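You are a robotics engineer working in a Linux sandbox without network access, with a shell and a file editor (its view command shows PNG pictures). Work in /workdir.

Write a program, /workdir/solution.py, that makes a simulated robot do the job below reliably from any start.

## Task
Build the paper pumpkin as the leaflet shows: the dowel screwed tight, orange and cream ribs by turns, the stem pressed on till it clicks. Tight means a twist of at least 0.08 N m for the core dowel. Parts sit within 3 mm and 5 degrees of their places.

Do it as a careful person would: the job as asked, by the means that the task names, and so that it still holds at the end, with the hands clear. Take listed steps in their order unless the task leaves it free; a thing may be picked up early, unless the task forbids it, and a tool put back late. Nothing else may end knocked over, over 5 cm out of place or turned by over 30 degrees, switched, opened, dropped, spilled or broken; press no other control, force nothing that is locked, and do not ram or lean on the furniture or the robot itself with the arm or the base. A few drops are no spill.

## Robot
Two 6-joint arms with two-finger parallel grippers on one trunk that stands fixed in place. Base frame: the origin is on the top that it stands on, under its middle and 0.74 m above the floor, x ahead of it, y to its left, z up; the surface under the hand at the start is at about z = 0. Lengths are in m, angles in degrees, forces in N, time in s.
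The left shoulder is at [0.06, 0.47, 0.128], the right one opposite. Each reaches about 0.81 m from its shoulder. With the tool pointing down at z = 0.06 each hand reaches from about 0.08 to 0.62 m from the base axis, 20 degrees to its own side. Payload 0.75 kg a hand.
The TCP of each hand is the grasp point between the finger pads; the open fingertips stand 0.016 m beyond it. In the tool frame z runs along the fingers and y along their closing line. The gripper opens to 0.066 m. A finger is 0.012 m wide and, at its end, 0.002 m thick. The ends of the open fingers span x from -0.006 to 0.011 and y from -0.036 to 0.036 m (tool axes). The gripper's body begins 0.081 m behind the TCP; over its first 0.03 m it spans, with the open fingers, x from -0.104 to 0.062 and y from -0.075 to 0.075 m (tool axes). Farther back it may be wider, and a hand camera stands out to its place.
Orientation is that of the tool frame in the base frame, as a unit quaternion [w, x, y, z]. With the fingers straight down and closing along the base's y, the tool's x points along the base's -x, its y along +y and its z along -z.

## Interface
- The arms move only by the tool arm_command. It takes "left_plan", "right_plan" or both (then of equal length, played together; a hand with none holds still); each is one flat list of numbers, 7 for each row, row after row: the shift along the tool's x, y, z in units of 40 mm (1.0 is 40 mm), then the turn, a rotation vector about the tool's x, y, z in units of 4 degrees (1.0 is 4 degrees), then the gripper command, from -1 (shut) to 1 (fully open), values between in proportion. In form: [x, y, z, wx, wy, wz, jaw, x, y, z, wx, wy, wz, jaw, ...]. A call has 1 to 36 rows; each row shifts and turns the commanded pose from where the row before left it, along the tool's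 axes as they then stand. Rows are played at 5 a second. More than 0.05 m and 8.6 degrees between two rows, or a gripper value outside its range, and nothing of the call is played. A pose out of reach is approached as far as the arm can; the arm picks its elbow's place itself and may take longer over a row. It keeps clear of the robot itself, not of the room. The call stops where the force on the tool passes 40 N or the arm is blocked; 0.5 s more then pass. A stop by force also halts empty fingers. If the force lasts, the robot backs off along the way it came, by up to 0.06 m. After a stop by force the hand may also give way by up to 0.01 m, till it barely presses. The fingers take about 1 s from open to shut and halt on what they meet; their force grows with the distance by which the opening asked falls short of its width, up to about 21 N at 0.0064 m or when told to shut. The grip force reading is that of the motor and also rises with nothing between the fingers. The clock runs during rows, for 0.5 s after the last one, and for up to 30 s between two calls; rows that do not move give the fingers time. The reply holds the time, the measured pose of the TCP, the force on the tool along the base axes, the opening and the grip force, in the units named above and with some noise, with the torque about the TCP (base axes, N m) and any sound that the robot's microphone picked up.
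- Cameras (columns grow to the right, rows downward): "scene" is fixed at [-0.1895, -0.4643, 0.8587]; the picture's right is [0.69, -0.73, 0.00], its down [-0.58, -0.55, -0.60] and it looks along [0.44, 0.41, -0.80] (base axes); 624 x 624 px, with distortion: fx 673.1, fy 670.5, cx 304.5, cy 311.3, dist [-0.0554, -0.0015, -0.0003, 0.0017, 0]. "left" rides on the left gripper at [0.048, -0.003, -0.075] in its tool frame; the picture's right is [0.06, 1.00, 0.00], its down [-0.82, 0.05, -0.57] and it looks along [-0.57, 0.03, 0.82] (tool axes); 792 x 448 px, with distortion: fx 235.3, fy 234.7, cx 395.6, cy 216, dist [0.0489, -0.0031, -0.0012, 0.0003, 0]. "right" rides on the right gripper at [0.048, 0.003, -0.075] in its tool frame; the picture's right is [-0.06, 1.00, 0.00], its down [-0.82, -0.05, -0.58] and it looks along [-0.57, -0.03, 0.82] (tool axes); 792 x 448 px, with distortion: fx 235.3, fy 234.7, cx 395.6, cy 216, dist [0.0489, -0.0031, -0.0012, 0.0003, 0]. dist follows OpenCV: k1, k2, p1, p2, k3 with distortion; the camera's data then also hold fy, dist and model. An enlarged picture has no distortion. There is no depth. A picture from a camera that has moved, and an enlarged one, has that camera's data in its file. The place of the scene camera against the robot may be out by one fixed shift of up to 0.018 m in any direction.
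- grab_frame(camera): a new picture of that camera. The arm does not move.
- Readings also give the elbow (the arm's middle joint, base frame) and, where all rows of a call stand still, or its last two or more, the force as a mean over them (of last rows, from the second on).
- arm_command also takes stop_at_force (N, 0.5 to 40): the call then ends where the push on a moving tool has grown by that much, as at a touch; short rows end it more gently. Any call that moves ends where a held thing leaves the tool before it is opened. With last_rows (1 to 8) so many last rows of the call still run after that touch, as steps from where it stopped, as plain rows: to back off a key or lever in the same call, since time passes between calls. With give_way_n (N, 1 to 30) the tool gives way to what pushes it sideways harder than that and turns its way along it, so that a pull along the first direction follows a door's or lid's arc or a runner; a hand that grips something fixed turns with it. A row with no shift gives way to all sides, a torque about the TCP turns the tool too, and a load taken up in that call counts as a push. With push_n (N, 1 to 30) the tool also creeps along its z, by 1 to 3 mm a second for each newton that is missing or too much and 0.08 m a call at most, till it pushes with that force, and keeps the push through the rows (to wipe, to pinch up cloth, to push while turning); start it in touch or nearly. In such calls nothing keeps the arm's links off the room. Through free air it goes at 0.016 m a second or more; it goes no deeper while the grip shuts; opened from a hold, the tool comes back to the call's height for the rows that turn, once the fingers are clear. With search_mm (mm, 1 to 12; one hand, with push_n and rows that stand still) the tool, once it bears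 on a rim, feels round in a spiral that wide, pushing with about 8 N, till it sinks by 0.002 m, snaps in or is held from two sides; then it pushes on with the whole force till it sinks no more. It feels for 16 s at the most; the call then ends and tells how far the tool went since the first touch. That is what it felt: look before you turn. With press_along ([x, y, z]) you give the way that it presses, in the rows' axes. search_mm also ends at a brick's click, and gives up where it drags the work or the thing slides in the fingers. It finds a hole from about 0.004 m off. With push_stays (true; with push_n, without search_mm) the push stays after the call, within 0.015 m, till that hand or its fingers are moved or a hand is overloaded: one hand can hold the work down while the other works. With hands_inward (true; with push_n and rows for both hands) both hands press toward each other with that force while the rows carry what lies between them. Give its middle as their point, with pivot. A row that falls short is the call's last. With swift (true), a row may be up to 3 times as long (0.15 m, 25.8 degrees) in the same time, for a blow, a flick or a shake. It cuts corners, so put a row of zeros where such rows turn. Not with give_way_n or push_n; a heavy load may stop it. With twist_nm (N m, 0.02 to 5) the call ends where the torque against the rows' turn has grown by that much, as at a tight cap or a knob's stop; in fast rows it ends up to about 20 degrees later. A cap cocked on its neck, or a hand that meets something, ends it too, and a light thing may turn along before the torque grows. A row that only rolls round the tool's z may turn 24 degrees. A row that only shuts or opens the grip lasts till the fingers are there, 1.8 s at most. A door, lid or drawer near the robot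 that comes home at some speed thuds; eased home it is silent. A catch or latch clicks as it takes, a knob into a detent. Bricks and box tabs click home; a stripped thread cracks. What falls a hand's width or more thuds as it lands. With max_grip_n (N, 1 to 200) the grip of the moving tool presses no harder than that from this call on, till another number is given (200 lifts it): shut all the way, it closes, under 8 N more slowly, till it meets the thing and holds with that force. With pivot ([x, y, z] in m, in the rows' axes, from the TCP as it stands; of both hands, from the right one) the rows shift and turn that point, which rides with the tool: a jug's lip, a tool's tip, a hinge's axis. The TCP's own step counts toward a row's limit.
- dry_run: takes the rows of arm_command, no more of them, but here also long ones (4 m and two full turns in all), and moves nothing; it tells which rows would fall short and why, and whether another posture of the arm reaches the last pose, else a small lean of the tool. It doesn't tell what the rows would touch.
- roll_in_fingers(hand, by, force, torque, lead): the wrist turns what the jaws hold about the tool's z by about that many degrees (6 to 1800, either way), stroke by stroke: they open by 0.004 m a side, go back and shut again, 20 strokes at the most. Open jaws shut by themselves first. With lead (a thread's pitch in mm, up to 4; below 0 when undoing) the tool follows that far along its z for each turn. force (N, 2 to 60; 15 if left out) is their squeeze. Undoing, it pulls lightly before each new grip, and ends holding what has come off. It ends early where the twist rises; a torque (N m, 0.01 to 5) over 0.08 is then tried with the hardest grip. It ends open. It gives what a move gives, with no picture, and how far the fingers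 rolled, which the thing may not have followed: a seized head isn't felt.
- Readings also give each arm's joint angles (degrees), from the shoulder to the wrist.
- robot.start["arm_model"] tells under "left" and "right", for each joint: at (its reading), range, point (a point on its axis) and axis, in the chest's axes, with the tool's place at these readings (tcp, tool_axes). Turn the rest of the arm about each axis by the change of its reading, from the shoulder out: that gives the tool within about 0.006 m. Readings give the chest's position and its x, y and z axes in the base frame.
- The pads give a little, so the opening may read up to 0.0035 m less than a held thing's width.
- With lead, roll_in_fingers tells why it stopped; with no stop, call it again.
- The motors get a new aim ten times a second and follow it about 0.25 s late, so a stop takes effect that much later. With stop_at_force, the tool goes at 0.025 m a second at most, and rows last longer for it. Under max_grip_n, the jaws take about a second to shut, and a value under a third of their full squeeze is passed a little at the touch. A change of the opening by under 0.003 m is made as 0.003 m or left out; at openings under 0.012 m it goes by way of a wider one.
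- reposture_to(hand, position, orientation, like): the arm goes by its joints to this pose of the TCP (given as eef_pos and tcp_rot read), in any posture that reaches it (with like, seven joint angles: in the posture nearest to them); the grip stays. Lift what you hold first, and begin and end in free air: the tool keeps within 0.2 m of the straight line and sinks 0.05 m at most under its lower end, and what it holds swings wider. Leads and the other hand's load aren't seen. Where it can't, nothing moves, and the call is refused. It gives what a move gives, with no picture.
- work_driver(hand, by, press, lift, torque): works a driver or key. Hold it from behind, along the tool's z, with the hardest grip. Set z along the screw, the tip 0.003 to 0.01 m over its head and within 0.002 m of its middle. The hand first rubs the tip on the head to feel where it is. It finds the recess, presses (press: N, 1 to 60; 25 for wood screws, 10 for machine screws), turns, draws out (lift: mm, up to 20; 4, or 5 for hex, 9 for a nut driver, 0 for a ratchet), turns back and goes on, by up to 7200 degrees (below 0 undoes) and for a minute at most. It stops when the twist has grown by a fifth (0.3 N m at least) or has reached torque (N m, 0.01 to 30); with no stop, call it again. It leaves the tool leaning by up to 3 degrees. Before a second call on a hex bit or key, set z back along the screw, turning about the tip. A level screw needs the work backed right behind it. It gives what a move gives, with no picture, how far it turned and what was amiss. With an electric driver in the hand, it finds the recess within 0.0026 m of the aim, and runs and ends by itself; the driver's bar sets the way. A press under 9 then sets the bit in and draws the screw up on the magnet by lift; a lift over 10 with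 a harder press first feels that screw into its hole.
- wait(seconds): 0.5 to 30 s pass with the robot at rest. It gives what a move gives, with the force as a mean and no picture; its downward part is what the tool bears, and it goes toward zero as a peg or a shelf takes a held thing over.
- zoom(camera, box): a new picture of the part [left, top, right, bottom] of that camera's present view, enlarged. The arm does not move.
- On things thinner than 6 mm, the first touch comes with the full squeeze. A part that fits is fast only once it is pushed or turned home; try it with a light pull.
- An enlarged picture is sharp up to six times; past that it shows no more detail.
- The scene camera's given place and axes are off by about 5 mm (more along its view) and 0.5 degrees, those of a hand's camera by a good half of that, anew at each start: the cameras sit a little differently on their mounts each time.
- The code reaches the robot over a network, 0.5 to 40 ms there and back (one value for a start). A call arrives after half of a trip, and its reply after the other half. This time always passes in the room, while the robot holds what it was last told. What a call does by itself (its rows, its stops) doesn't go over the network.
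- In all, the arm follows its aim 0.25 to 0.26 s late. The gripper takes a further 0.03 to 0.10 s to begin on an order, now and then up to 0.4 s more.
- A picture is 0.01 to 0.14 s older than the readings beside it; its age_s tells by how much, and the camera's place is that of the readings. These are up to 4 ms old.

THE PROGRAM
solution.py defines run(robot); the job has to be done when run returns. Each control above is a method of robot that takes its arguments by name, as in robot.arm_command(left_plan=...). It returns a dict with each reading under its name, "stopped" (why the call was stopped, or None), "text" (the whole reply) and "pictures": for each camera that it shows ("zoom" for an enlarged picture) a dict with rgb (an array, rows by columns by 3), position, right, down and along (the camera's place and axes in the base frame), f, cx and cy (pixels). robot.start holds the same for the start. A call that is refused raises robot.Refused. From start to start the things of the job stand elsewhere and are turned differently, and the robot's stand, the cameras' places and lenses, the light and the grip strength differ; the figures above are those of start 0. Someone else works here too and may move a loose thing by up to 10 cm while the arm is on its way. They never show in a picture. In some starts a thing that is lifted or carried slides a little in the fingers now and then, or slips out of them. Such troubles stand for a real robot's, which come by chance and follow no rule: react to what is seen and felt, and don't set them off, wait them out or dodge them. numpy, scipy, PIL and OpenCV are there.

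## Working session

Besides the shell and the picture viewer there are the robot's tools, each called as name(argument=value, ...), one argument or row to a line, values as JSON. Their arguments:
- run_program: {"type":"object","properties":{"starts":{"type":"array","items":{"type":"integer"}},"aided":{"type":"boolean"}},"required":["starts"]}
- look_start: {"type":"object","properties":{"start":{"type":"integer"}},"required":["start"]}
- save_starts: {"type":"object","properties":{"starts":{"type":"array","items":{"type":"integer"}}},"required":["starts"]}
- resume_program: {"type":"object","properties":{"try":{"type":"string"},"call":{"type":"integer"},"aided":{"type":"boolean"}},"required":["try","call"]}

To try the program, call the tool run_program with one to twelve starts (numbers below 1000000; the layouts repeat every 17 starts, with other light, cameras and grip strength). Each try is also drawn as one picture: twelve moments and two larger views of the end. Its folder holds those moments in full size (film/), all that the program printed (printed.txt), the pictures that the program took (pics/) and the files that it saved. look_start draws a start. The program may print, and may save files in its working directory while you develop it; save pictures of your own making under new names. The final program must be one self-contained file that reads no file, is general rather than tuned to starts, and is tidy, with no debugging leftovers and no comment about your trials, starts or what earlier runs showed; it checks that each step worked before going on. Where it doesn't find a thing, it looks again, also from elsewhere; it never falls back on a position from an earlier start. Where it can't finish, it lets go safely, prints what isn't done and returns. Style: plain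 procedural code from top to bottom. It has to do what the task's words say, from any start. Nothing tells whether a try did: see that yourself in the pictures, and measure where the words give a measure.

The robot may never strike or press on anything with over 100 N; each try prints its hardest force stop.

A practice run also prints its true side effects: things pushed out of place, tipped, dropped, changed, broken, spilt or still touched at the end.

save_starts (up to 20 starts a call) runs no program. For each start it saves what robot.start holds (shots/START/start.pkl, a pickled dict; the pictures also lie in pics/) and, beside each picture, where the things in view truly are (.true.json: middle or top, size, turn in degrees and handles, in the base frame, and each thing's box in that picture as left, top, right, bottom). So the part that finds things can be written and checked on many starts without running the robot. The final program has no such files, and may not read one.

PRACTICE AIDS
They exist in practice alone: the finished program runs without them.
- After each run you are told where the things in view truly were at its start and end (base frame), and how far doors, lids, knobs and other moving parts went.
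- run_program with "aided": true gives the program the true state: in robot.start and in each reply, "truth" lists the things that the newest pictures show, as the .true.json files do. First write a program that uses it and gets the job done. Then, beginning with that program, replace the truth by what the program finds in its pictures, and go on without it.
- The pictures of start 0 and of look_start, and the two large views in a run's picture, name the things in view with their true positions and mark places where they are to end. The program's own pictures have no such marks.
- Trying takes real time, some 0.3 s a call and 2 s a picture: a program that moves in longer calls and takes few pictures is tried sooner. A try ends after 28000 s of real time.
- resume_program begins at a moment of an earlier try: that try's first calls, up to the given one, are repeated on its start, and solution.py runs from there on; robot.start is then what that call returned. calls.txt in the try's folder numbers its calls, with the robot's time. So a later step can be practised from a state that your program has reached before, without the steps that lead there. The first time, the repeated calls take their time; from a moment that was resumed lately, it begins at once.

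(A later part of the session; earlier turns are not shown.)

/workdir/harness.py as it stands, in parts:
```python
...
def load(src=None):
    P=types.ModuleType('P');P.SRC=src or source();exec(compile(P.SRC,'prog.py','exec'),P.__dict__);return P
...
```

run_program(
  starts=[211,212,213,214,215,216,5015,5016,5019,5024,5029,5030],
)

```text
start 211: the program ran to its end; ended at 968 s after 606 calls; force stops 0; side effects: none; picture: runs/051_start211/film.png
truly, at the start (base frame, m): pumpkin plinth middle [0.283, -0.025, 0.016], turned -104.0 degrees; orange pumpkin rib middle [0.217, 0.144, 0.062], turned -80.0 degrees; cream pumpkin rib middle [0.21, -0.258, 0.062], turned -87.0 degrees; orange pumpkin rib middle [0.259, 0.151, 0.062], turned -80.0 degrees; cream pumpkin rib middle [0.253, -0.256, 0.062], turned -87.0 degrees; orange pumpkin rib middle [0.301, 0.159, 0.062], turned -80.0 degrees; cream pumpkin rib middle [0.296, -0.254, 0.062], turned -87.0 degrees; orange pumpkin rib middle [0.344, 0.166, 0.062], turned -80.0 degrees; cream pumpkin rib middle [0.339, -0.252, 0.062], turned -87.0 degrees; orange pumpkin rib middle [0.386, 0.174, 0.062], turned -80.0 degrees; cream pumpkin rib middle [0.382, -0.25, 0.062], turned -87.0 degrees; pumpkin crown middle [0.201, 0.319, 0.015], turned -21.0 degrees; pumpkin leaf middle [0.222, -0.368, 0.022], turned 176.0 degrees; pumpkin leaf middle [0.301, -0.359, 0.022], turned -87.0 degrees; core dowel middle [0.326, 0.277, 0.07], turned 100.0 degrees; pumpkin stem middle [0.359, -0.454, 0.017], turned -114.0 degrees
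truly, at the end (base frame, m): pumpkin plinth middle [0.214, -0.004, 0.016], turned -104.0 degrees; orange pumpkin rib middle [0.161, -0.004, 0.064], turned -176.0 degrees; cream pumpkin rib middle [0.233, -0.052, 0.064], turned -68.0 degrees; orange pumpkin rib middle [0.254, 0.031, 0.064], turned 40.0 degrees; cream pumpkin rib middle [0.266, 0.003, 0.064], turned 4.0 degrees; orange pumpkin rib middle [0.201, -0.054, 0.064], turned -104.0 degrees; cream pumpkin rib middle [0.17, 0.024, 0.064], turned 148.0 degrees; orange pumpkin rib middle [0.258, -0.031, 0.064], turned -32.0 degrees; cream pumpkin rib middle [0.226, 0.048, 0.064], turned 76.0 degrees; orange pumpkin rib middle [0.194, 0.045, 0.064], turned 112.0 degrees; cream pumpkin rib middle [0.172, -0.035, 0.064], turned -140.0 degrees; pumpkin crown middle [0.214, -0.004, 0.124], turned 148.0 degrees; pumpkin leaf middle [0.186, 0.003, 0.14], turned 166.0 degrees; pumpkin leaf middle [0.225, -0.029, 0.132], turned -67.0 degrees; core dowel middle [0.214, -0.004, 0.086], turned 37.0 degrees; pumpkin stem middle [0.214, -0.004, 0.162], turned -47.0 degrees
The pumpkin is built.

start 212: the program ran to its end; ended at 1015 s after 639 calls; force stops 0; side effects: none; picture: runs/051_start212/film.png
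truly, at the start (base frame, m): pumpkin plinth middle [0.323, -0.016, 0.016], turned -89.0 degrees; orange pumpkin rib middle [0.287, 0.171, 0.062], turned -94.0 degrees; cream pumpkin rib middle [0.295, -0.244, 0.062], turned -90.0 degrees; orange pumpkin rib middle [0.33, 0.168, 0.062], turned -94.0 degrees; cream pumpkin rib middle [0.338, -0.244, 0.062], turned -90.0 degrees; orange pumpkin rib middle [0.373, 0.165, 0.062], turned -94.0 degrees; cream pumpkin rib middle [0.381, -0.245, 0.062], turned -90.0 degrees; orange pumpkin rib middle [0.416, 0.162, 0.062], turned -94.0 degrees; cream pumpkin rib middle [0.424, -0.245, 0.062], turned -90.0 degrees; orange pumpkin rib middle [0.459, 0.159, 0.062], turned -94.0 degrees; cream pumpkin rib middle [0.467, -0.245, 0.062], turned -90.0 degrees; pumpkin crown middle [0.211, 0.031, 0.004], turned 12.0 degrees; pumpkin leaf middle [0.254, -0.394, 0.011], turned 72.0 degrees; pumpkin leaf middle [0.38, -0.35, 0.022], turned -90.0 degrees; core dowel middle [0.426, 0.274, 0.07], turned 86.0 degrees; pumpkin stem middle [0.437, -0.437, 0.017], turned 90.0 degrees
truly, at the end (base frame, m): pumpkin plinth middle [0.215, 0.008, 0.016], turned -95.0 degrees; orange pumpkin rib middle [0.181, -0.031, 0.064], turned -131.0 degrees; cream pumpkin rib middle [0.264, -0.009, 0.064], turned -23.0 degrees; orange pumpkin rib middle [0.167, 0.028, 0.064], turned 158.0 degrees; cream pumpkin rib middle [0.164, -0.004, 0.064], turned -167.0 degrees; orange pumpkin rib middle [0.266, 0.02, 0.064], turned 13.0 degrees; cream pumpkin rib middle [0.188, 0.053, 0.064], turned 121.0 degrees; orange pumpkin rib middle [0.242, -0.037, 0.064], turned -59.0 degrees; cream pumpkin rib middle [0.21, -0.044, 0.064], turned -95.0 degrees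; orange pumpkin rib middle [0.219, 0.06, 0.064], turned 85.0 degrees; cream pumpkin rib middle [0.249, 0.048, 0.064], turned 49.0 degrees; pumpkin crown middle [0.215, 0.008, 0.124], turned 14.0 degrees; pumpkin leaf middle [0.241, -0.003, 0.132], turned -24.0 degrees; pumpkin leaf middle [0.191, -0.007, 0.139], turned -147.0 degrees; core dowel middle [0.215, 0.008, 0.086], turned 44.0 degrees; pumpkin stem middle [0.215, 0.008, 0.162], turned 158.0 degrees
The pumpkin is built.

start 213: the program ran to its end; ended at 937 s after 614 calls; force stops 0; side effects: none; picture: runs/051_start213/film.png
truly, at the start (base frame, m): pumpkin plinth middle [0.343, -0.044, 0.016], turned -88.0 degrees; orange pumpkin rib middle [0.287, 0.158, 0.062], turned -90.0 degrees; cream pumpkin rib middle [0.26, -0.259, 0.062], turned -84.0 degrees; orange pumpkin rib middle [0.33, 0.158, 0.062], turned -90.0 degrees; cream pumpkin rib middle [0.302, -0.255, 0.062], turned -84.0 degrees; orange pumpkin rib middle [0.373, 0.158, 0.062], turned -90.0 degrees; cream pumpkin rib middle [0.345, -0.25, 0.062], turned -84.0 degrees; orange pumpkin rib middle [0.416, 0.158, 0.062], turned -90.0 degrees; cream pumpkin rib middle [0.388, -0.246, 0.062], turned -84.0 degrees; orange pumpkin rib middle [0.459, 0.158, 0.062], turned -90.0 degrees; cream pumpkin rib middle [0.431, -0.241, 0.062], turned -84.0 degrees; pumpkin crown middle [0.449, 0.065, 0.004], turned 97.0 degrees; pumpkin leaf middle [0.244, -0.448, 0.011], turned -132.0 degrees; pumpkin leaf middle [0.356, -0.355, 0.022], turned -84.0 degrees; core dowel middle [0.418, 0.27, 0.07], turned 90.0 degrees; right rib rack middle [0.351, -0.301, 0.014], turned -84.0 degrees
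truly, at the end (base frame, m): pumpkin plinth middle [0.203, 0.0, 0.016], turned -88.0 degrees; orange pumpkin rib middle [0.154, -0.018, 0.064], turned -160.0 degrees; cream pumpkin rib middle [0.236, -0.041, 0.064], turned -52.0 degrees; orange pumpkin rib middle [0.254, -0.014, 0.064], turned -16.0 degrees; cream pumpkin rib middle [0.252, 0.018, 0.064], turned 20.0 degrees; orange pumpkin rib middle [0.206, -0.052, 0.064], turned -87.0 degrees; cream pumpkin rib middle [0.153, 0.015, 0.064], turned 164.0 degrees; orange pumpkin rib middle [0.232, 0.044, 0.064], turned 56.0 degrees; cream pumpkin rib middle [0.174, -0.043, 0.064], turned -124.0 degrees; orange pumpkin rib middle [0.171, 0.042, 0.064], turned 128.0 degrees; cream pumpkin rib middle [0.202, 0.053, 0.064], turned 92.0 degrees; pumpkin crown middle [0.203, 0.001, 0.124], turned 57.0 degrees; pumpkin leaf middle [0.22, -0.022, 0.132], turned -53.0 degrees; pumpkin leaf middle [0.175, -0.001, 0.14], turned -177.0 degrees; core dowel middle [0.203, 0.0, 0.086], turned 44.0 degrees; pumpkin stem middle [0.203, 0.0, 0.162], turned 19.0 degrees
The pumpkin is built.

start 214: the program ran to its end; ended at 961 s after 624 calls; force stops 0; side effects: none; picture: runs/051_start214/film.png
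truly, at the start (base frame, m): pumpkin plinth middle [0.324, -0.065, 0.016], turned -95.0 degrees; orange pumpkin rib middle [0.276, 0.159, 0.062], turned -96.0 degrees; cream pumpkin rib middle [0.299, -0.267, 0.062], turned -82.0 degrees; orange pumpkin rib middle [0.319, 0.154, 0.062], turned -96.0 degrees; cream pumpkin rib middle [0.341, -0.261, 0.062], turned -82.0 degrees; orange pumpkin rib middle [0.362, 0.15, 0.062], turned -96.0 degrees; cream pumpkin rib middle [0.384, -0.254, 0.062], turned -82.0 degrees; orange pumpkin rib middle [0.405, 0.146, 0.062], turned -96.0 degrees; cream pumpkin rib middle [0.426, -0.248, 0.062], turned -82.0 degrees; orange pumpkin rib middle [0.447, 0.141, 0.062], turned -96.0 degrees; cream pumpkin rib middle [0.469, -0.242, 0.062], turned -82.0 degrees; pumpkin crown middle [0.193, 0.177, 0.004], turned -54.0 degrees; pumpkin leaf middle [0.219, -0.397, 0.002], turned -127.0 degrees; pumpkin leaf middle [0.399, -0.358, 0.022], turned -82.0 degrees; core dowel middle [0.418, 0.257, 0.07], turned 84.0 degrees; pumpkin stem middle [0.427, -0.422, 0.017], turned -73.0 degrees
truly, at the end (base frame, m): pumpkin plinth middle [0.212, 0.001, 0.016], turned -91.0 degrees; orange pumpkin rib middle [0.18, -0.04, 0.064], turned -127.0 degrees; cream pumpkin rib middle [0.261, -0.016, 0.064], turned -19.0 degrees; orange pumpkin rib middle [0.162, 0.018, 0.064], turned 161.0 degrees; cream pumpkin rib middle [0.243, 0.043, 0.064], turned 53.0 degrees; orange pumpkin rib middle [0.261, 0.016, 0.064], turned 17.0 degrees; cream pumpkin rib middle [0.182, 0.044, 0.064], turned 125.0 degrees; orange pumpkin rib middle [0.242, -0.042, 0.064], turned -55.0 degrees; cream pumpkin rib middle [0.162, -0.014, 0.064], turned -163.0 degrees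; orange pumpkin rib middle [0.213, 0.053, 0.064], turned 89.0 degrees; cream pumpkin rib middle [0.21, -0.052, 0.064], turned -91.0 degrees; pumpkin crown middle [0.212, 0.002, 0.124], turned -55.0 degrees; pumpkin leaf middle [0.189, -0.016, 0.14], turned -143.0 degrees; pumpkin leaf middle [0.238, -0.008, 0.132], turned -19.0 degrees; core dowel middle [0.212, 0.001, 0.086], turned 32.0 degrees; pumpkin stem middle [0.212, 0.001, 0.162], turned -15.0 degrees
The pumpkin is built.

start 215: the program ran to its end; ended at 1126 s after 719 calls; force stops 0; side effects: none; picture: runs/051_start215/film.png
truly, at the start (base frame, m): pumpkin plinth middle [0.313, -0.027, 0.016], turned -67.0 degrees; orange pumpkin rib middle [0.249, 0.145, 0.062], turned -86.0 degrees; cream pumpkin rib middle [0.273, -0.247, 0.062], turned -90.0 degrees; orange pumpkin rib middle [0.292, 0.148, 0.062], turned -86.0 degrees; cream pumpkin rib middle [0.316, -0.247, 0.062], turned -90.0 degrees; orange pumpkin rib middle [0.335, 0.15, 0.062], turned -86.0 degrees; cream pumpkin rib middle [0.359, -0.247, 0.062], turned -90.0 degrees; orange pumpkin rib middle [0.378, 0.153, 0.062], turned -86.0 degrees; cream pumpkin rib middle [0.402, -0.247, 0.062], turned -90.0 degrees; orange pumpkin rib middle [0.421, 0.156, 0.062], turned -86.0 degrees; cream pumpkin rib middle [0.445, -0.247, 0.062], turned -90.0 degrees; pumpkin crown middle [0.443, -0.006, 0.004], turned -91.0 degrees; pumpkin leaf middle [0.151, -0.346, 0.002], turned 120.0 degrees; pumpkin leaf middle [0.359, -0.352, 0.022], turned -90.0 degrees; core dowel middle [0.373, 0.265, 0.07], turned 94.0 degrees; pumpkin stem middle [0.363, -0.446, 0.017], turned 96.0 degrees
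truly, at the end (base frame, m): pumpkin plinth middle [0.215, 0.003, 0.016], turned -69.0 degrees; orange pumpkin rib middle [0.175, -0.03, 0.064], turned -141.0 degrees; cream pumpkin rib middle [0.259, -0.026, 0.064], turned -33.0 degrees; orange pumpkin rib middle [0.267, 0.006, 0.064], turned 3.0 degrees; cream pumpkin rib middle [0.255, 0.036, 0.064], turned 39.0 degrees; orange pumpkin rib middle [0.171, 0.031, 0.064], turned 148.0 degrees; cream pumpkin rib middle [0.163, 0.0, 0.064], turned -177.0 degrees; orange pumpkin rib middle [0.234, -0.046, 0.064], turned -68.0 degrees; cream pumpkin rib middle [0.196, 0.051, 0.064], turned 111.0 degrees; orange pumpkin rib middle [0.228, 0.053, 0.064], turned 75.0 degrees; cream pumpkin rib middle [0.202, -0.048, 0.064], turned -105.0 degrees; pumpkin crown middle [0.215, 0.003, 0.124], turned -67.0 degrees; pumpkin leaf middle [0.188, -0.008, 0.14], turned -157.0 degrees; pumpkin leaf middle [0.239, -0.012, 0.132], turned -31.0 degrees; core dowel middle [0.215, 0.003, 0.086], turned 34.0 degrees; pumpkin stem middle [0.215, 0.003, 0.162], turned 168.0 degrees
The pumpkin is built.

start 216: the program ran to its end; ended at 1057 s after 635 calls; force stops 0; side effects: none; picture: runs/051_start216/film.png
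truly, at the start (base frame, m): pumpkin plinth middle [0.292, -0.06, 0.016], turned -73.0 degrees; orange pumpkin rib middle [0.214, 0.174, 0.062], turned -106.0 degrees; cream pumpkin rib middle [0.238, -0.245, 0.062], turned -98.0 degrees; orange pumpkin rib middle [0.255, 0.162, 0.062], turned -106.0 degrees; cream pumpkin rib middle [0.28, -0.251, 0.062], turned -98.0 degrees; orange pumpkin rib middle [0.296, 0.151, 0.062], turned -106.0 degrees; cream pumpkin rib middle [0.323, -0.257, 0.062], turned -98.0 degrees; orange pumpkin rib middle [0.338, 0.139, 0.062], turned -106.0 degrees; cream pumpkin rib middle [0.365, -0.263, 0.062], turned -98.0 degrees; orange pumpkin rib middle [0.379, 0.128, 0.062], turned -106.0 degrees; cream pumpkin rib middle [0.408, -0.269, 0.062], turned -98.0 degrees; pumpkin crown middle [0.273, 0.066, 0.004], turned -160.0 degrees; pumpkin leaf middle [0.171, -0.334, 0.002], turned 114.0 degrees; pumpkin leaf middle [0.308, -0.361, 0.022], turned -98.0 degrees; core dowel middle [0.37, 0.247, 0.07], turned 74.0 degrees; pumpkin stem middle [0.383, -0.341, 0.035], turned -119.0 degrees
truly, at the end (base frame, m): pumpkin plinth middle [0.216, 0.003, 0.016], turned -73.0 degrees; orange pumpkin rib middle [0.174, -0.027, 0.064], turned -145.0 degrees; cream pumpkin rib middle [0.258, -0.028, 0.064], turned -37.0 degrees; orange pumpkin rib middle [0.174, 0.034, 0.064], turned 143.0 degrees; cream pumpkin rib middle [0.259, 0.033, 0.064], turned 35.0 degrees; orange pumpkin rib middle [0.268, 0.002, 0.064], turned -1.0 degrees; cream pumpkin rib middle [0.164, 0.004, 0.064], turned 179.0 degrees; orange pumpkin rib middle [0.232, -0.047, 0.064], turned -72.0 degrees; cream pumpkin rib middle [0.2, 0.053, 0.064], turned 107.0 degrees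; orange pumpkin rib middle [0.233, 0.052, 0.064], turned 71.0 degrees; cream pumpkin rib middle [0.2, -0.047, 0.064], turned -109.0 degrees; pumpkin crown middle [0.216, 0.003, 0.124], turned -180.0 degrees; pumpkin leaf middle [0.189, -0.006, 0.14], turned -161.0 degrees; pumpkin leaf middle [0.238, -0.014, 0.132], turned -38.0 degrees; core dowel middle [0.216, 0.003, 0.086], turned 44.0 degrees; pumpkin stem middle [0.216, 0.003, 0.162], turned -64.0 degrees
The pumpkin is built.

start 5015: the program ran to its end; ended at 995 s after 608 calls; force stops 0; side effects: none; picture: runs/051_start5015/film.png
truly, at the start (base frame, m): pumpkin plinth middle [0.384, -0.026, 0.016], turned -70.0 degrees; orange pumpkin rib middle [0.274, 0.162, 0.062], turned -89.0 degrees; cream pumpkin rib middle [0.317, -0.247, 0.062], turned -90.0 degrees; orange pumpkin rib middle [0.317, 0.163, 0.062], turned -89.0 degrees; cream pumpkin rib middle [0.36, -0.248, 0.062], turned -90.0 degrees; orange pumpkin rib middle [0.36, 0.164, 0.062], turned -89.0 degrees; cream pumpkin rib middle [0.403, -0.248, 0.062], turned -90.0 degrees; orange pumpkin rib middle [0.403, 0.165, 0.062], turned -89.0 degrees; cream pumpkin rib middle [0.446, -0.248, 0.062], turned -90.0 degrees; orange pumpkin rib middle [0.446, 0.166, 0.062], turned -89.0 degrees; cream pumpkin rib middle [0.489, -0.249, 0.062], turned -90.0 degrees; pumpkin crown middle [0.229, 0.055, 0.004], turned -142.0 degrees; pumpkin leaf middle [0.216, -0.343, 0.002], turned -9.0 degrees; pumpkin leaf middle [0.402, -0.353, 0.022], turned -90.0 degrees; core dowel middle [0.402, 0.277, 0.07], turned 91.0 degrees; pumpkin stem middle [0.495, -0.436, 0.01], turned 177.0 degrees
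truly, at the end (base frame, m): pumpkin plinth middle [0.212, 0.005, 0.016], turned -73.0 degrees; orange pumpkin rib middle [0.169, -0.025, 0.064], turned -145.0 degrees; cream pumpkin rib middle [0.253, -0.027, 0.064], turned -37.0 degrees; orange pumpkin rib middle [0.264, 0.003, 0.064], turned -1.0 degrees; cream pumpkin rib middle [0.16, 0.006, 0.064], turned 179.0 degrees; orange pumpkin rib middle [0.17, 0.037, 0.064], turned 143.0 degrees; cream pumpkin rib middle [0.257, 0.032, 0.064], turned 35.0 degrees; orange pumpkin rib middle [0.227, -0.046, 0.064], turned -73.0 degrees; cream pumpkin rib middle [0.197, 0.055, 0.064], turned 107.0 degrees; orange pumpkin rib middle [0.229, 0.055, 0.064], turned 71.0 degrees; cream pumpkin rib middle [0.195, -0.045, 0.064], turned -109.0 degrees; pumpkin crown middle [0.212, 0.005, 0.124], turned -146.0 degrees; pumpkin leaf middle [0.185, -0.004, 0.139], turned -161.0 degrees; pumpkin leaf middle [0.234, -0.012, 0.132], turned -37.0 degrees; core dowel middle [0.212, 0.005, 0.086], turned 44.0 degrees; pumpkin stem middle [0.212, 0.005, 0.162], turned 37.0 degrees
The pumpkin is built.

start 5016: the program ran to its end; ended at 929 s after 604 calls; force stops 0; side effects: none; picture: runs/051_start5016/film.png
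truly, at the start (base frame, m): pumpkin plinth middle [0.309, -0.056, 0.016], turned -103.0 degrees; orange pumpkin rib middle [0.237, 0.142, 0.062], turned -88.0 degrees; cream pumpkin rib middle [0.221, -0.268, 0.062], turned -81.0 degrees; orange pumpkin rib middle [0.28, 0.144, 0.062], turned -88.0 degrees; cream pumpkin rib middle [0.264, -0.261, 0.062], turned -81.0 degrees; orange pumpkin rib middle [0.323, 0.145, 0.062], turned -88.0 degrees; cream pumpkin rib middle [0.306, -0.254, 0.062], turned -81.0 degrees; orange pumpkin rib middle [0.366, 0.146, 0.062], turned -88.0 degrees; cream pumpkin rib middle [0.349, -0.248, 0.062], turned -81.0 degrees; orange pumpkin rib middle [0.409, 0.148, 0.062], turned -88.0 degrees; cream pumpkin rib middle [0.391, -0.241, 0.062], turned -81.0 degrees; pumpkin crown middle [0.24, 0.311, 0.018], turned -3.0 degrees; pumpkin leaf middle [0.245, -0.444, 0.014], turned -83.0 degrees; pumpkin leaf middle [0.322, -0.358, 0.022], turned -81.0 degrees; core dowel middle [0.364, 0.259, 0.07], turned 92.0 degrees; pumpkin stem middle [0.482, -0.39, 0.017], turned 81.0 degrees
truly, at the end (base frame, m): pumpkin plinth middle [0.205, -0.001, 0.016], turned -108.0 degrees; orange pumpkin rib middle [0.163, -0.031, 0.064], turned -144.0 degrees; cream pumpkin rib middle [0.247, -0.031, 0.064], turned -36.0 degrees; orange pumpkin rib middle [0.257, 0.002, 0.064], turned 0.0 degrees; cream pumpkin rib middle [0.245, 0.032, 0.064], turned 36.0 degrees; orange pumpkin rib middle [0.162, 0.03, 0.064], turned 144.0 degrees; cream pumpkin rib middle [0.153, -0.001, 0.064], turned -180.0 degrees; orange pumpkin rib middle [0.221, 0.049, 0.064], turned 73.0 degrees; cream pumpkin rib middle [0.186, 0.048, 0.064], turned 108.0 degrees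; orange pumpkin rib middle [0.221, -0.05, 0.064], turned -72.0 degrees; cream pumpkin rib middle [0.189, -0.05, 0.064], turned -108.0 degrees; pumpkin crown middle [0.205, 0.0, 0.124], turned 144.0 degrees; pumpkin leaf middle [0.228, 0.017, 0.132], turned 37.0 degrees; pumpkin leaf middle [0.205, -0.029, 0.14], turned -90.0 degrees; core dowel middle [0.205, -0.001, 0.086], turned 45.0 degrees; pumpkin stem middle [0.205, -0.001, 0.162], turned 136.0 degrees
The pumpkin is built.

start 5019: the program ran to its end; ended at 983 s after 630 calls; force stops 0; side effects: none; picture: runs/051_start5019/film.png
truly, at the start (base frame, m): pumpkin plinth middle [0.279, -0.014, 0.016], turned -109.0 degrees; orange pumpkin rib middle [0.257, 0.147, 0.062], turned -88.0 degrees; cream pumpkin rib middle [0.226, -0.225, 0.062], turned -103.0 degrees; orange pumpkin rib middle [0.3, 0.148, 0.062], turned -88.0 degrees; cream pumpkin rib middle [0.268, -0.235, 0.062], turned -103.0 degrees; orange pumpkin rib middle [0.343, 0.15, 0.062], turned -88.0 degrees; cream pumpkin rib middle [0.31, -0.245, 0.062], turned -103.0 degrees; orange pumpkin rib middle [0.386, 0.152, 0.062], turned -88.0 degrees; cream pumpkin rib middle [0.352, -0.255, 0.062], turned -103.0 degrees; orange pumpkin rib middle [0.429, 0.153, 0.062], turned -88.0 degrees; cream pumpkin rib middle [0.394, -0.265, 0.062], turned -103.0 degrees; pumpkin crown middle [0.203, 0.169, 0.004], turned 114.0 degrees; pumpkin leaf middle [0.147, -0.329, 0.002], turned 32.0 degrees; pumpkin leaf middle [0.286, -0.347, 0.022], turned -103.0 degrees; core dowel middle [0.384, 0.264, 0.07], turned 92.0 degrees; pumpkin stem middle [0.379, -0.417, 0.035], turned -133.0 degrees
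truly, at the end (base frame, m): pumpkin plinth middle [0.215, 0.002, 0.016], turned -112.0 degrees; orange pumpkin rib middle [0.171, -0.025, 0.064], turned -148.0 degrees; cream pumpkin rib middle [0.196, -0.046, 0.064], turned -112.0 degrees; orange pumpkin rib middle [0.267, -0.001, 0.064], turned -4.0 degrees; cream pumpkin rib middle [0.255, -0.031, 0.064], turned -40.0 degrees; orange pumpkin rib middle [0.228, -0.048, 0.064], turned -76.0 degrees; cream pumpkin rib middle [0.259, 0.03, 0.064], turned 32.0 degrees; orange pumpkin rib middle [0.175, 0.036, 0.064], turned 140.0 degrees; cream pumpkin rib middle [0.163, 0.006, 0.064], turned 176.0 degrees; orange pumpkin rib middle [0.234, 0.051, 0.064], turned 68.0 degrees; cream pumpkin rib middle [0.203, 0.053, 0.064], turned 104.0 degrees; pumpkin crown middle [0.215, 0.002, 0.124], turned 104.0 degrees; pumpkin leaf middle [0.188, -0.006, 0.139], turned -164.0 degrees; pumpkin leaf middle [0.237, -0.015, 0.132], turned -39.0 degrees; core dowel middle [0.215, 0.002, 0.086], turned 56.0 degrees; pumpkin stem middle [0.215, 0.002, 0.162], turned -78.0 degrees
The pumpkin is built.

start 5024: the program ran to its end; ended at 989 s after 648 calls; force stops 0; side effects: none; picture: runs/051_start5024/film.png
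truly, at the start (base frame, m): pumpkin plinth middle [0.343, -0.044, 0.016], turned -88.0 degrees; orange pumpkin rib middle [0.287, 0.158, 0.062], turned -90.0 degrees; cream pumpkin rib middle [0.26, -0.259, 0.062], turned -84.0 degrees; orange pumpkin rib middle [0.33, 0.158, 0.062], turned -90.0 degrees; cream pumpkin rib middle [0.302, -0.255, 0.062], turned -84.0 degrees; orange pumpkin rib middle [0.373, 0.158, 0.062], turned -90.0 degrees; cream pumpkin rib middle [0.345, -0.25, 0.062], turned -84.0 degrees; orange pumpkin rib middle [0.416, 0.158, 0.062], turned -90.0 degrees; cream pumpkin rib middle [0.388, -0.245, 0.062], turned -84.0 degrees; orange pumpkin rib middle [0.459, 0.158, 0.062], turned -90.0 degrees; cream pumpkin rib middle [0.431, -0.241, 0.062], turned -84.0 degrees; pumpkin crown middle [0.449, 0.065, 0.004], turned 97.0 degrees; pumpkin leaf middle [0.244, -0.448, 0.011], turned -132.0 degrees; pumpkin leaf middle [0.356, -0.354, 0.022], turned -84.0 degrees; core dowel middle [0.418, 0.27, 0.07], turned 90.0 degrees; pumpkin stem middle [0.49, -0.407, 0.01], turned -114.0 degrees
truly, at the end (base frame, m): pumpkin plinth middle [0.204, -0.002, 0.016], turned -82.0 degrees; orange pumpkin rib middle [0.179, -0.048, 0.064], turned -118.0 degrees; cream pumpkin rib middle [0.255, -0.011, 0.064], turned -10.0 degrees; orange pumpkin rib middle [0.152, 0.007, 0.064], turned 170.0 degrees; cream pumpkin rib middle [0.211, -0.054, 0.064], turned -82.0 degrees; orange pumpkin rib middle [0.251, 0.021, 0.064], turned 26.0 degrees; cream pumpkin rib middle [0.168, 0.035, 0.064], turned 134.0 degrees; orange pumpkin rib middle [0.24, -0.04, 0.064], turned -46.0 degrees; cream pumpkin rib middle [0.157, -0.026, 0.064], turned -154.0 degrees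; orange pumpkin rib middle [0.196, 0.05, 0.064], turned 98.0 degrees; cream pumpkin rib middle [0.231, 0.042, 0.064], turned 62.0 degrees; pumpkin crown middle [0.204, -0.002, 0.124], turned 98.0 degrees; pumpkin leaf middle [0.232, -0.006, 0.132], turned -9.0 degrees; pumpkin leaf middle [0.184, -0.022, 0.139], turned -135.0 degrees; core dowel middle [0.204, -0.002, 0.086], turned 31.0 degrees; pumpkin stem middle [0.204, -0.002, 0.162], turned 25.0 degrees
The pumpkin is built.

start 5029: the program ran to its end; ended at 1067 s after 644 calls; force stops 0; side effects: none; picture: runs/051_start5029/film.png
truly, at the start (base frame, m): pumpkin plinth middle [0.337, -0.057, 0.016], turned -98.0 degrees; orange pumpkin rib middle [0.228, 0.166, 0.062], turned -92.0 degrees; cream pumpkin rib middle [0.193, -0.286, 0.062], turned -69.0 degrees; orange pumpkin rib middle [0.271, 0.165, 0.062], turned -92.0 degrees; cream pumpkin rib middle [0.233, -0.271, 0.062], turned -69.0 degrees; orange pumpkin rib middle [0.314, 0.163, 0.062], turned -92.0 degrees; cream pumpkin rib middle [0.273, -0.255, 0.062], turned -69.0 degrees; orange pumpkin rib middle [0.357, 0.161, 0.062], turned -92.0 degrees; cream pumpkin rib middle [0.313, -0.239, 0.062], turned -69.0 degrees; orange pumpkin rib middle [0.4, 0.159, 0.062], turned -92.0 degrees; cream pumpkin rib middle [0.353, -0.223, 0.062], turned -69.0 degrees; pumpkin crown middle [0.314, 0.078, 0.004], turned -104.0 degrees; pumpkin leaf middle [0.219, -0.474, 0.01], turned -91.0 degrees; pumpkin leaf middle [0.311, -0.353, 0.022], turned -69.0 degrees; core dowel middle [0.364, 0.273, 0.07], turned 88.0 degrees; pumpkin stem middle [0.395, -0.359, 0.035], turned 7.0 degrees
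truly, at the end (base frame, m): pumpkin plinth middle [0.212, 0.003, 0.016], turned -99.0 degrees; orange pumpkin rib middle [0.175, -0.034, 0.064], turned -135.0 degrees; cream pumpkin rib middle [0.202, -0.048, 0.064], turned -99.0 degrees; orange pumpkin rib middle [0.166, 0.026, 0.064], turned 153.0 degrees; cream pumpkin rib middle [0.259, -0.021, 0.064], turned -27.0 degrees; orange pumpkin rib middle [0.264, 0.011, 0.064], turned 9.0 degrees; cream pumpkin rib middle [0.189, 0.049, 0.064], turned 117.0 degrees; orange pumpkin rib middle [0.237, -0.044, 0.064], turned -63.0 degrees; cream pumpkin rib middle [0.248, 0.042, 0.064], turned 45.0 degrees; orange pumpkin rib middle [0.221, 0.054, 0.064], turned 81.0 degrees; cream pumpkin rib middle [0.161, -0.006, 0.064], turned -171.0 degrees; pumpkin crown middle [0.213, 0.003, 0.124], turned -99.0 degrees; pumpkin leaf middle [0.238, -0.009, 0.132], turned -25.0 degrees; pumpkin leaf middle [0.187, -0.011, 0.14], turned -152.0 degrees; core dowel middle [0.212, 0.003, 0.086], turned 54.0 degrees; pumpkin stem middle [0.212, 0.003, 0.162], turned 54.0 degrees
The pumpkin is built.

start 5030: the program ran to its end; ended at 1185 s after 704 calls; force stops 0; side effects: none; picture: runs/051_start5030/film.png
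truly, at the start (base frame, m): pumpkin plinth middle [0.397, -0.076, 0.016], turned -68.0 degrees; orange pumpkin rib middle [0.296, 0.148, 0.062], turned -80.0 degrees; cream pumpkin rib middle [0.256, -0.26, 0.062], turned -84.0 degrees; orange pumpkin rib middle [0.338, 0.156, 0.062], turned -80.0 degrees; cream pumpkin rib middle [0.299, -0.256, 0.062], turned -84.0 degrees; orange pumpkin rib middle [0.381, 0.163, 0.062], turned -80.0 degrees; cream pumpkin rib middle [0.342, -0.252, 0.062], turned -84.0 degrees; orange pumpkin rib middle [0.423, 0.17, 0.062], turned -80.0 degrees; cream pumpkin rib middle [0.384, -0.247, 0.062], turned -84.0 degrees; orange pumpkin rib middle [0.465, 0.177, 0.062], turned -80.0 degrees; cream pumpkin rib middle [0.427, -0.243, 0.062], turned -84.0 degrees; pumpkin crown middle [0.195, 0.019, 0.004], turned -60.0 degrees; pumpkin leaf middle [0.282, -0.363, 0.022], turned -84.0 degrees; pumpkin leaf middle [0.352, -0.356, 0.022], turned -84.0 degrees; core dowel middle [0.406, 0.281, 0.07], turned 100.0 degrees; pumpkin stem middle [0.553, -0.296, 0.017], turned 47.0 degrees
truly, at the end (base frame, m): pumpkin plinth middle [0.211, -0.004, 0.016], turned -67.0 degrees; orange pumpkin rib middle [0.171, -0.036, 0.064], turned -139.0 degrees; cream pumpkin rib middle [0.256, -0.03, 0.064], turned -31.0 degrees; orange pumpkin rib middle [0.166, 0.023, 0.064], turned 149.0 degrees; cream pumpkin rib middle [0.251, 0.031, 0.064], turned 42.0 degrees; orange pumpkin rib middle [0.263, 0.001, 0.064], turned 5.0 degrees; cream pumpkin rib middle [0.188, 0.043, 0.064], turned 113.0 degrees; orange pumpkin rib middle [0.223, 0.047, 0.064], turned 78.0 degrees; cream pumpkin rib middle [0.16, -0.009, 0.064], turned -175.0 degrees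; orange pumpkin rib middle [0.232, -0.052, 0.064], turned -66.0 degrees; cream pumpkin rib middle [0.2, -0.055, 0.064], turned -102.0 degrees; pumpkin crown middle [0.212, -0.004, 0.124], turned -30.0 degrees; pumpkin leaf middle [0.186, -0.015, 0.139], turned -156.0 degrees; pumpkin leaf middle [0.236, -0.018, 0.132], turned -31.0 degrees; core dowel middle [0.211, -0.004, 0.086], turned 65.0 degrees; pumpkin stem middle [0.211, -0.004, 0.162], turned 89.0 degrees
The pumpkin is built.
```

```bash
cd /workdir; ls start0 start0/pics; python3 -c "
import json;d=json.load(open('shots/0/pics/000_scene.true.json'));print(d.keys());[print(t) for t in d['things'] if 'rib' not in t['name'] or 'rack' in t['name']]" | cut -c1-330
```

```text
start0:
pics

start0/pics:
000_left.json
000_left.png
000_right.json
000_right.png
000_scene.json
000_scene.png
dict_keys(['time_s', 'things'])
{'name': 'pumpkin plinth', 'centre': [0.384, -0.026, 0.016], 'size': [0.124, 0.124, 0.032], 'yaw': -70.0, 'tilt': 0, 'foot_top_z': [0.0, 0.032], 'box': [314, 236, 390, 301]}
{'name': 'pumpkin crown', 'centre': [0.229, 0.055, 0.004], 'size': [0.049, 0.049, 0.008], 'yaw': -142.0, 'tilt': 0, 'foot_top_z': [0.0, 0.008], 'box': [235, 285, 266, 311]}
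{'name': 'pumpkin leaf', 'centre': [0.216, -0.343, 0.002], 'size': [0.077, 0.04, 0.008], 'yaw': -9.0, 'tilt': 5, 'foot_top_z': [-0.005, 0.01], 'box': [425, 443, 468, 480]}
{'name': 'pumpkin leaf', 'centre': [0.402, -0.353, 0.022], 'size': [0.077, 0.04, 0.008], 'yaw': -90.0, 'tilt': 0, 'foot_top_z': [0.018, 0.026], 'box': [507, 354, 537, 381]}
{'name': 'core dowel', 'centre': [0.402, 0.277, 0.07], 'size': [0.018, 0.018, 0.132], 'yaw': 91.0, 'tilt': 0, 'foot_top_z': [0.004, 0.136], 'box': [224, 121, 238, 178]}
{'name': 'pumpkin stem', 'centre': [0.495, -0.436, 0.01], 'size': [0.02, 0.02, 0.034], 'yaw': 177.0, 'tilt': 92, 'foot_top_z': [-0.004, 0.024]}
```

View /workdir/runs/051_start212/film.png

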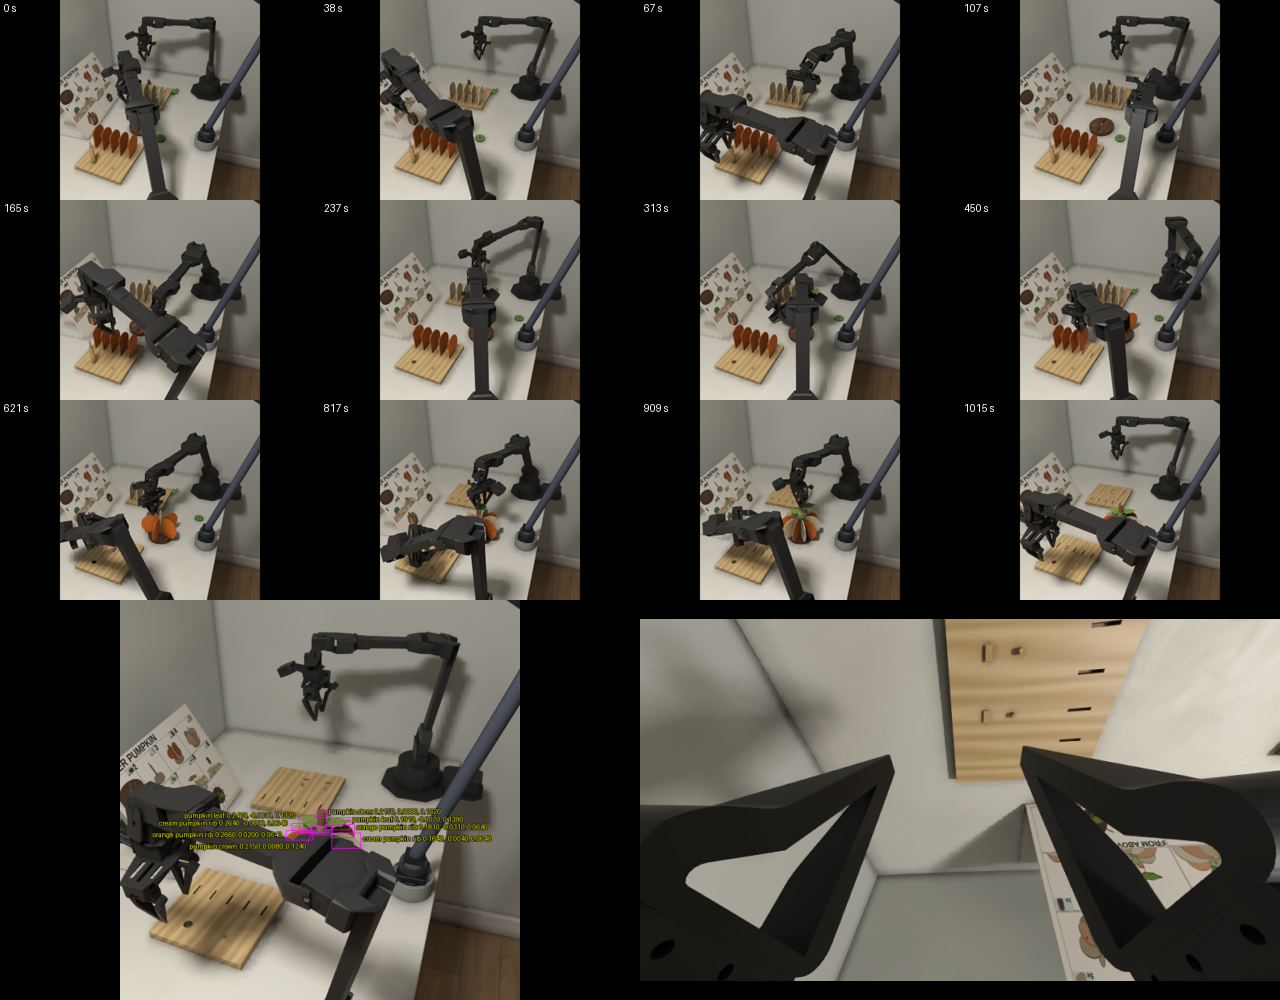

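```bash
cd /workdir && ls -lt v | tail -30 | awk '{print $9,$5}' | tr '\n' ';'; for r in runs/00[1-9]* runs/01*; do echo -n "$r:$(ls $r/pics/*.png 2>/dev/null | wc -l) "; done
```

```text
 ;a.png 1443076;b.png 357290;caldata.pkl 35975;l2 343;ribflat.png 929981;s16.png 478689;s15.png 516048;s14.png 514925;s13.png 424546;s12.png 604436;s11.png 555466;s10.png 424849;s9.png 448475;s8.png 555611;s7.png 461206;s6.png 588776;s5.png 597321;s4.png 418071;s3.png 453943;s2.png 566704;s1.png 539948;s0.png 614233;runs/002_start0:13 runs/003_start0:6 runs/004_start2:3 runs/005_start2:99 runs/005_start3:99 runs/006_start0:24 runs/007_start3:3 runs/008_start2:5 runs/009_start2:3 runs/010_start2:3 runs/010_start3:3 runs/011_start2:20 runs/012_start0:71 runs/012_start12:72 runs/013_start2:26 runs/013_start3:3 runs/013_start4:3 runs/013_start5:3 runs/013_start6:3 runs/013_start7:3 runs/014_start2:3 runs/014_start3:3 runs/014_start4:3 runs/015_start4:3 runs/016_start0:26 runs/017_start0:6 runs/018_start0:23 runs/019_start0:11 
```

```bash
cd /workdir && python3 - <<'E'
import cv2,glob,numpy as np
fs=sorted(glob.glob('runs/002_start0/pics/*.png'))[3:]+sorted(glob.glob('runs/003_start0/pics/*.png'))[3:]+sorted(glob.glob('runs/006_start0/pics/*.png'))[3:]
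ims=[]
for f in fs:
    im=cv2.resize(cv2.imread(f),(220,124));cv2.putText(im,f[5:8]+'/'+f.split('/')[-1][:3],(2,12),0,.45,(0,0,255),1);ims.append(im)
while len(ims)%6:ims.append(ims[0]*0)
cv2.imwrite('v/a.png',np.vstack([np.hstack(ims[i:i+6]) for i in range(0,len(ims),6)]))
E
```

```text
(no output)
```

View /workdir/v/a.png

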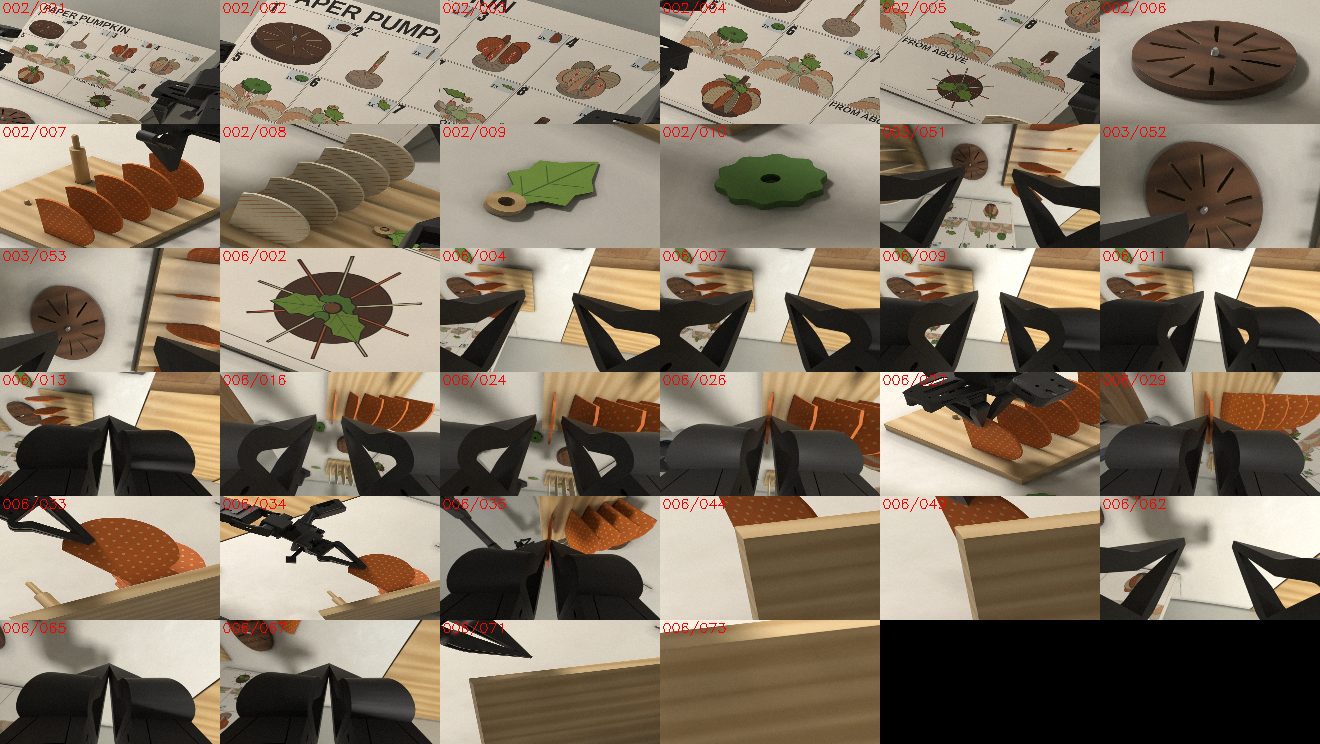

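```bash
cd /workdir && python3 - <<'E'
import cv2,glob,numpy as np
g=lambda r,n:cv2.resize(cv2.imread(glob.glob(f'runs/{r}_start0/pics/{n}*.png')[0]),(720,406))
cv2.imwrite('v/a.png',np.vstack([np.hstack([g('002','002'),g('002','003')]),np.hstack([g('002','004'),g('002','005')]),np.hstack([g('006','002'),g('003','052')])]))
E
```

```text
(no output)
```

View /workdir/v/a.png

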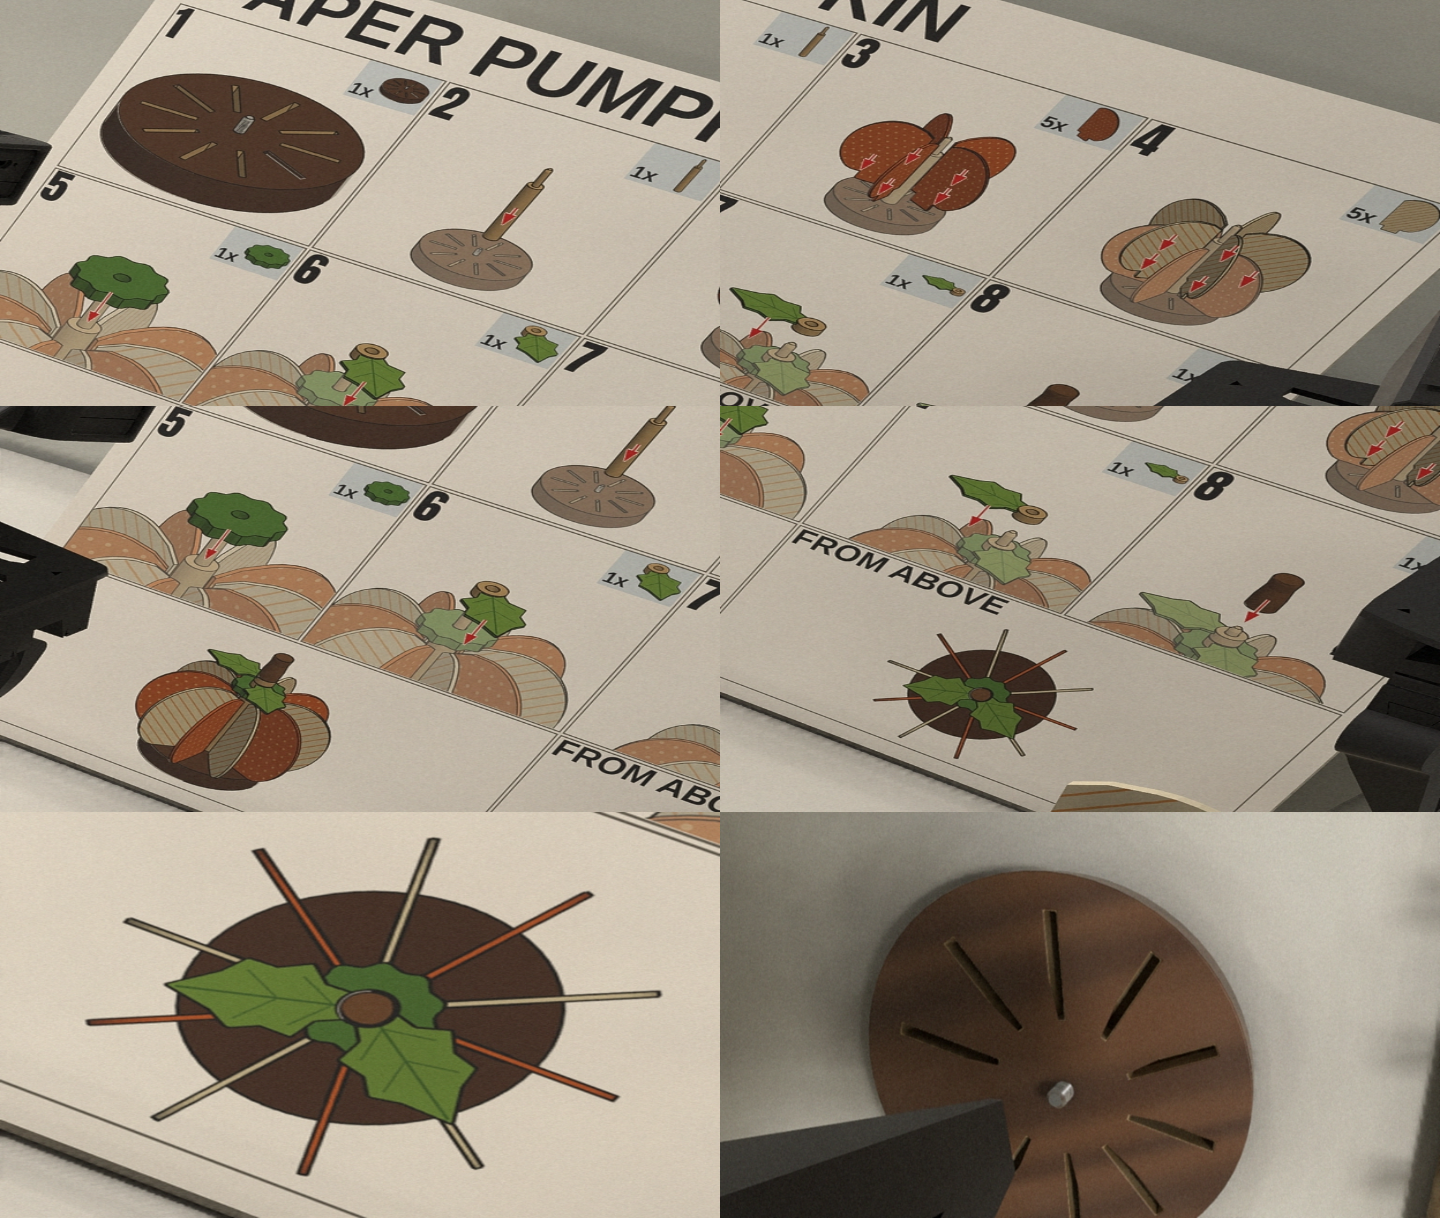

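```bash
cd /workdir && python3 - <<'E'
import cv2,glob,numpy as np,pickle
ims=[]
for n in range(17):
    im=pickle.load(open(f'shots/{n}/start.pkl','rb'))['pictures']['left']['rgb'][:260,230:640,::-1]
    im=cv2.resize(np.clip(im*(215/np.percentile(im,97)),0,255).astype(np.uint8),(380,241));cv2.putText(im,str(n),(2,14),0,.5,(0,0,255),1);ims.append(im)
ims=ims[1:]
cv2.imwrite('v/a.png',np.vstack([np.hstack(ims[i:i+4]) for i in range(0,len(ims),4)]))
E
```

```text
(no output)
```

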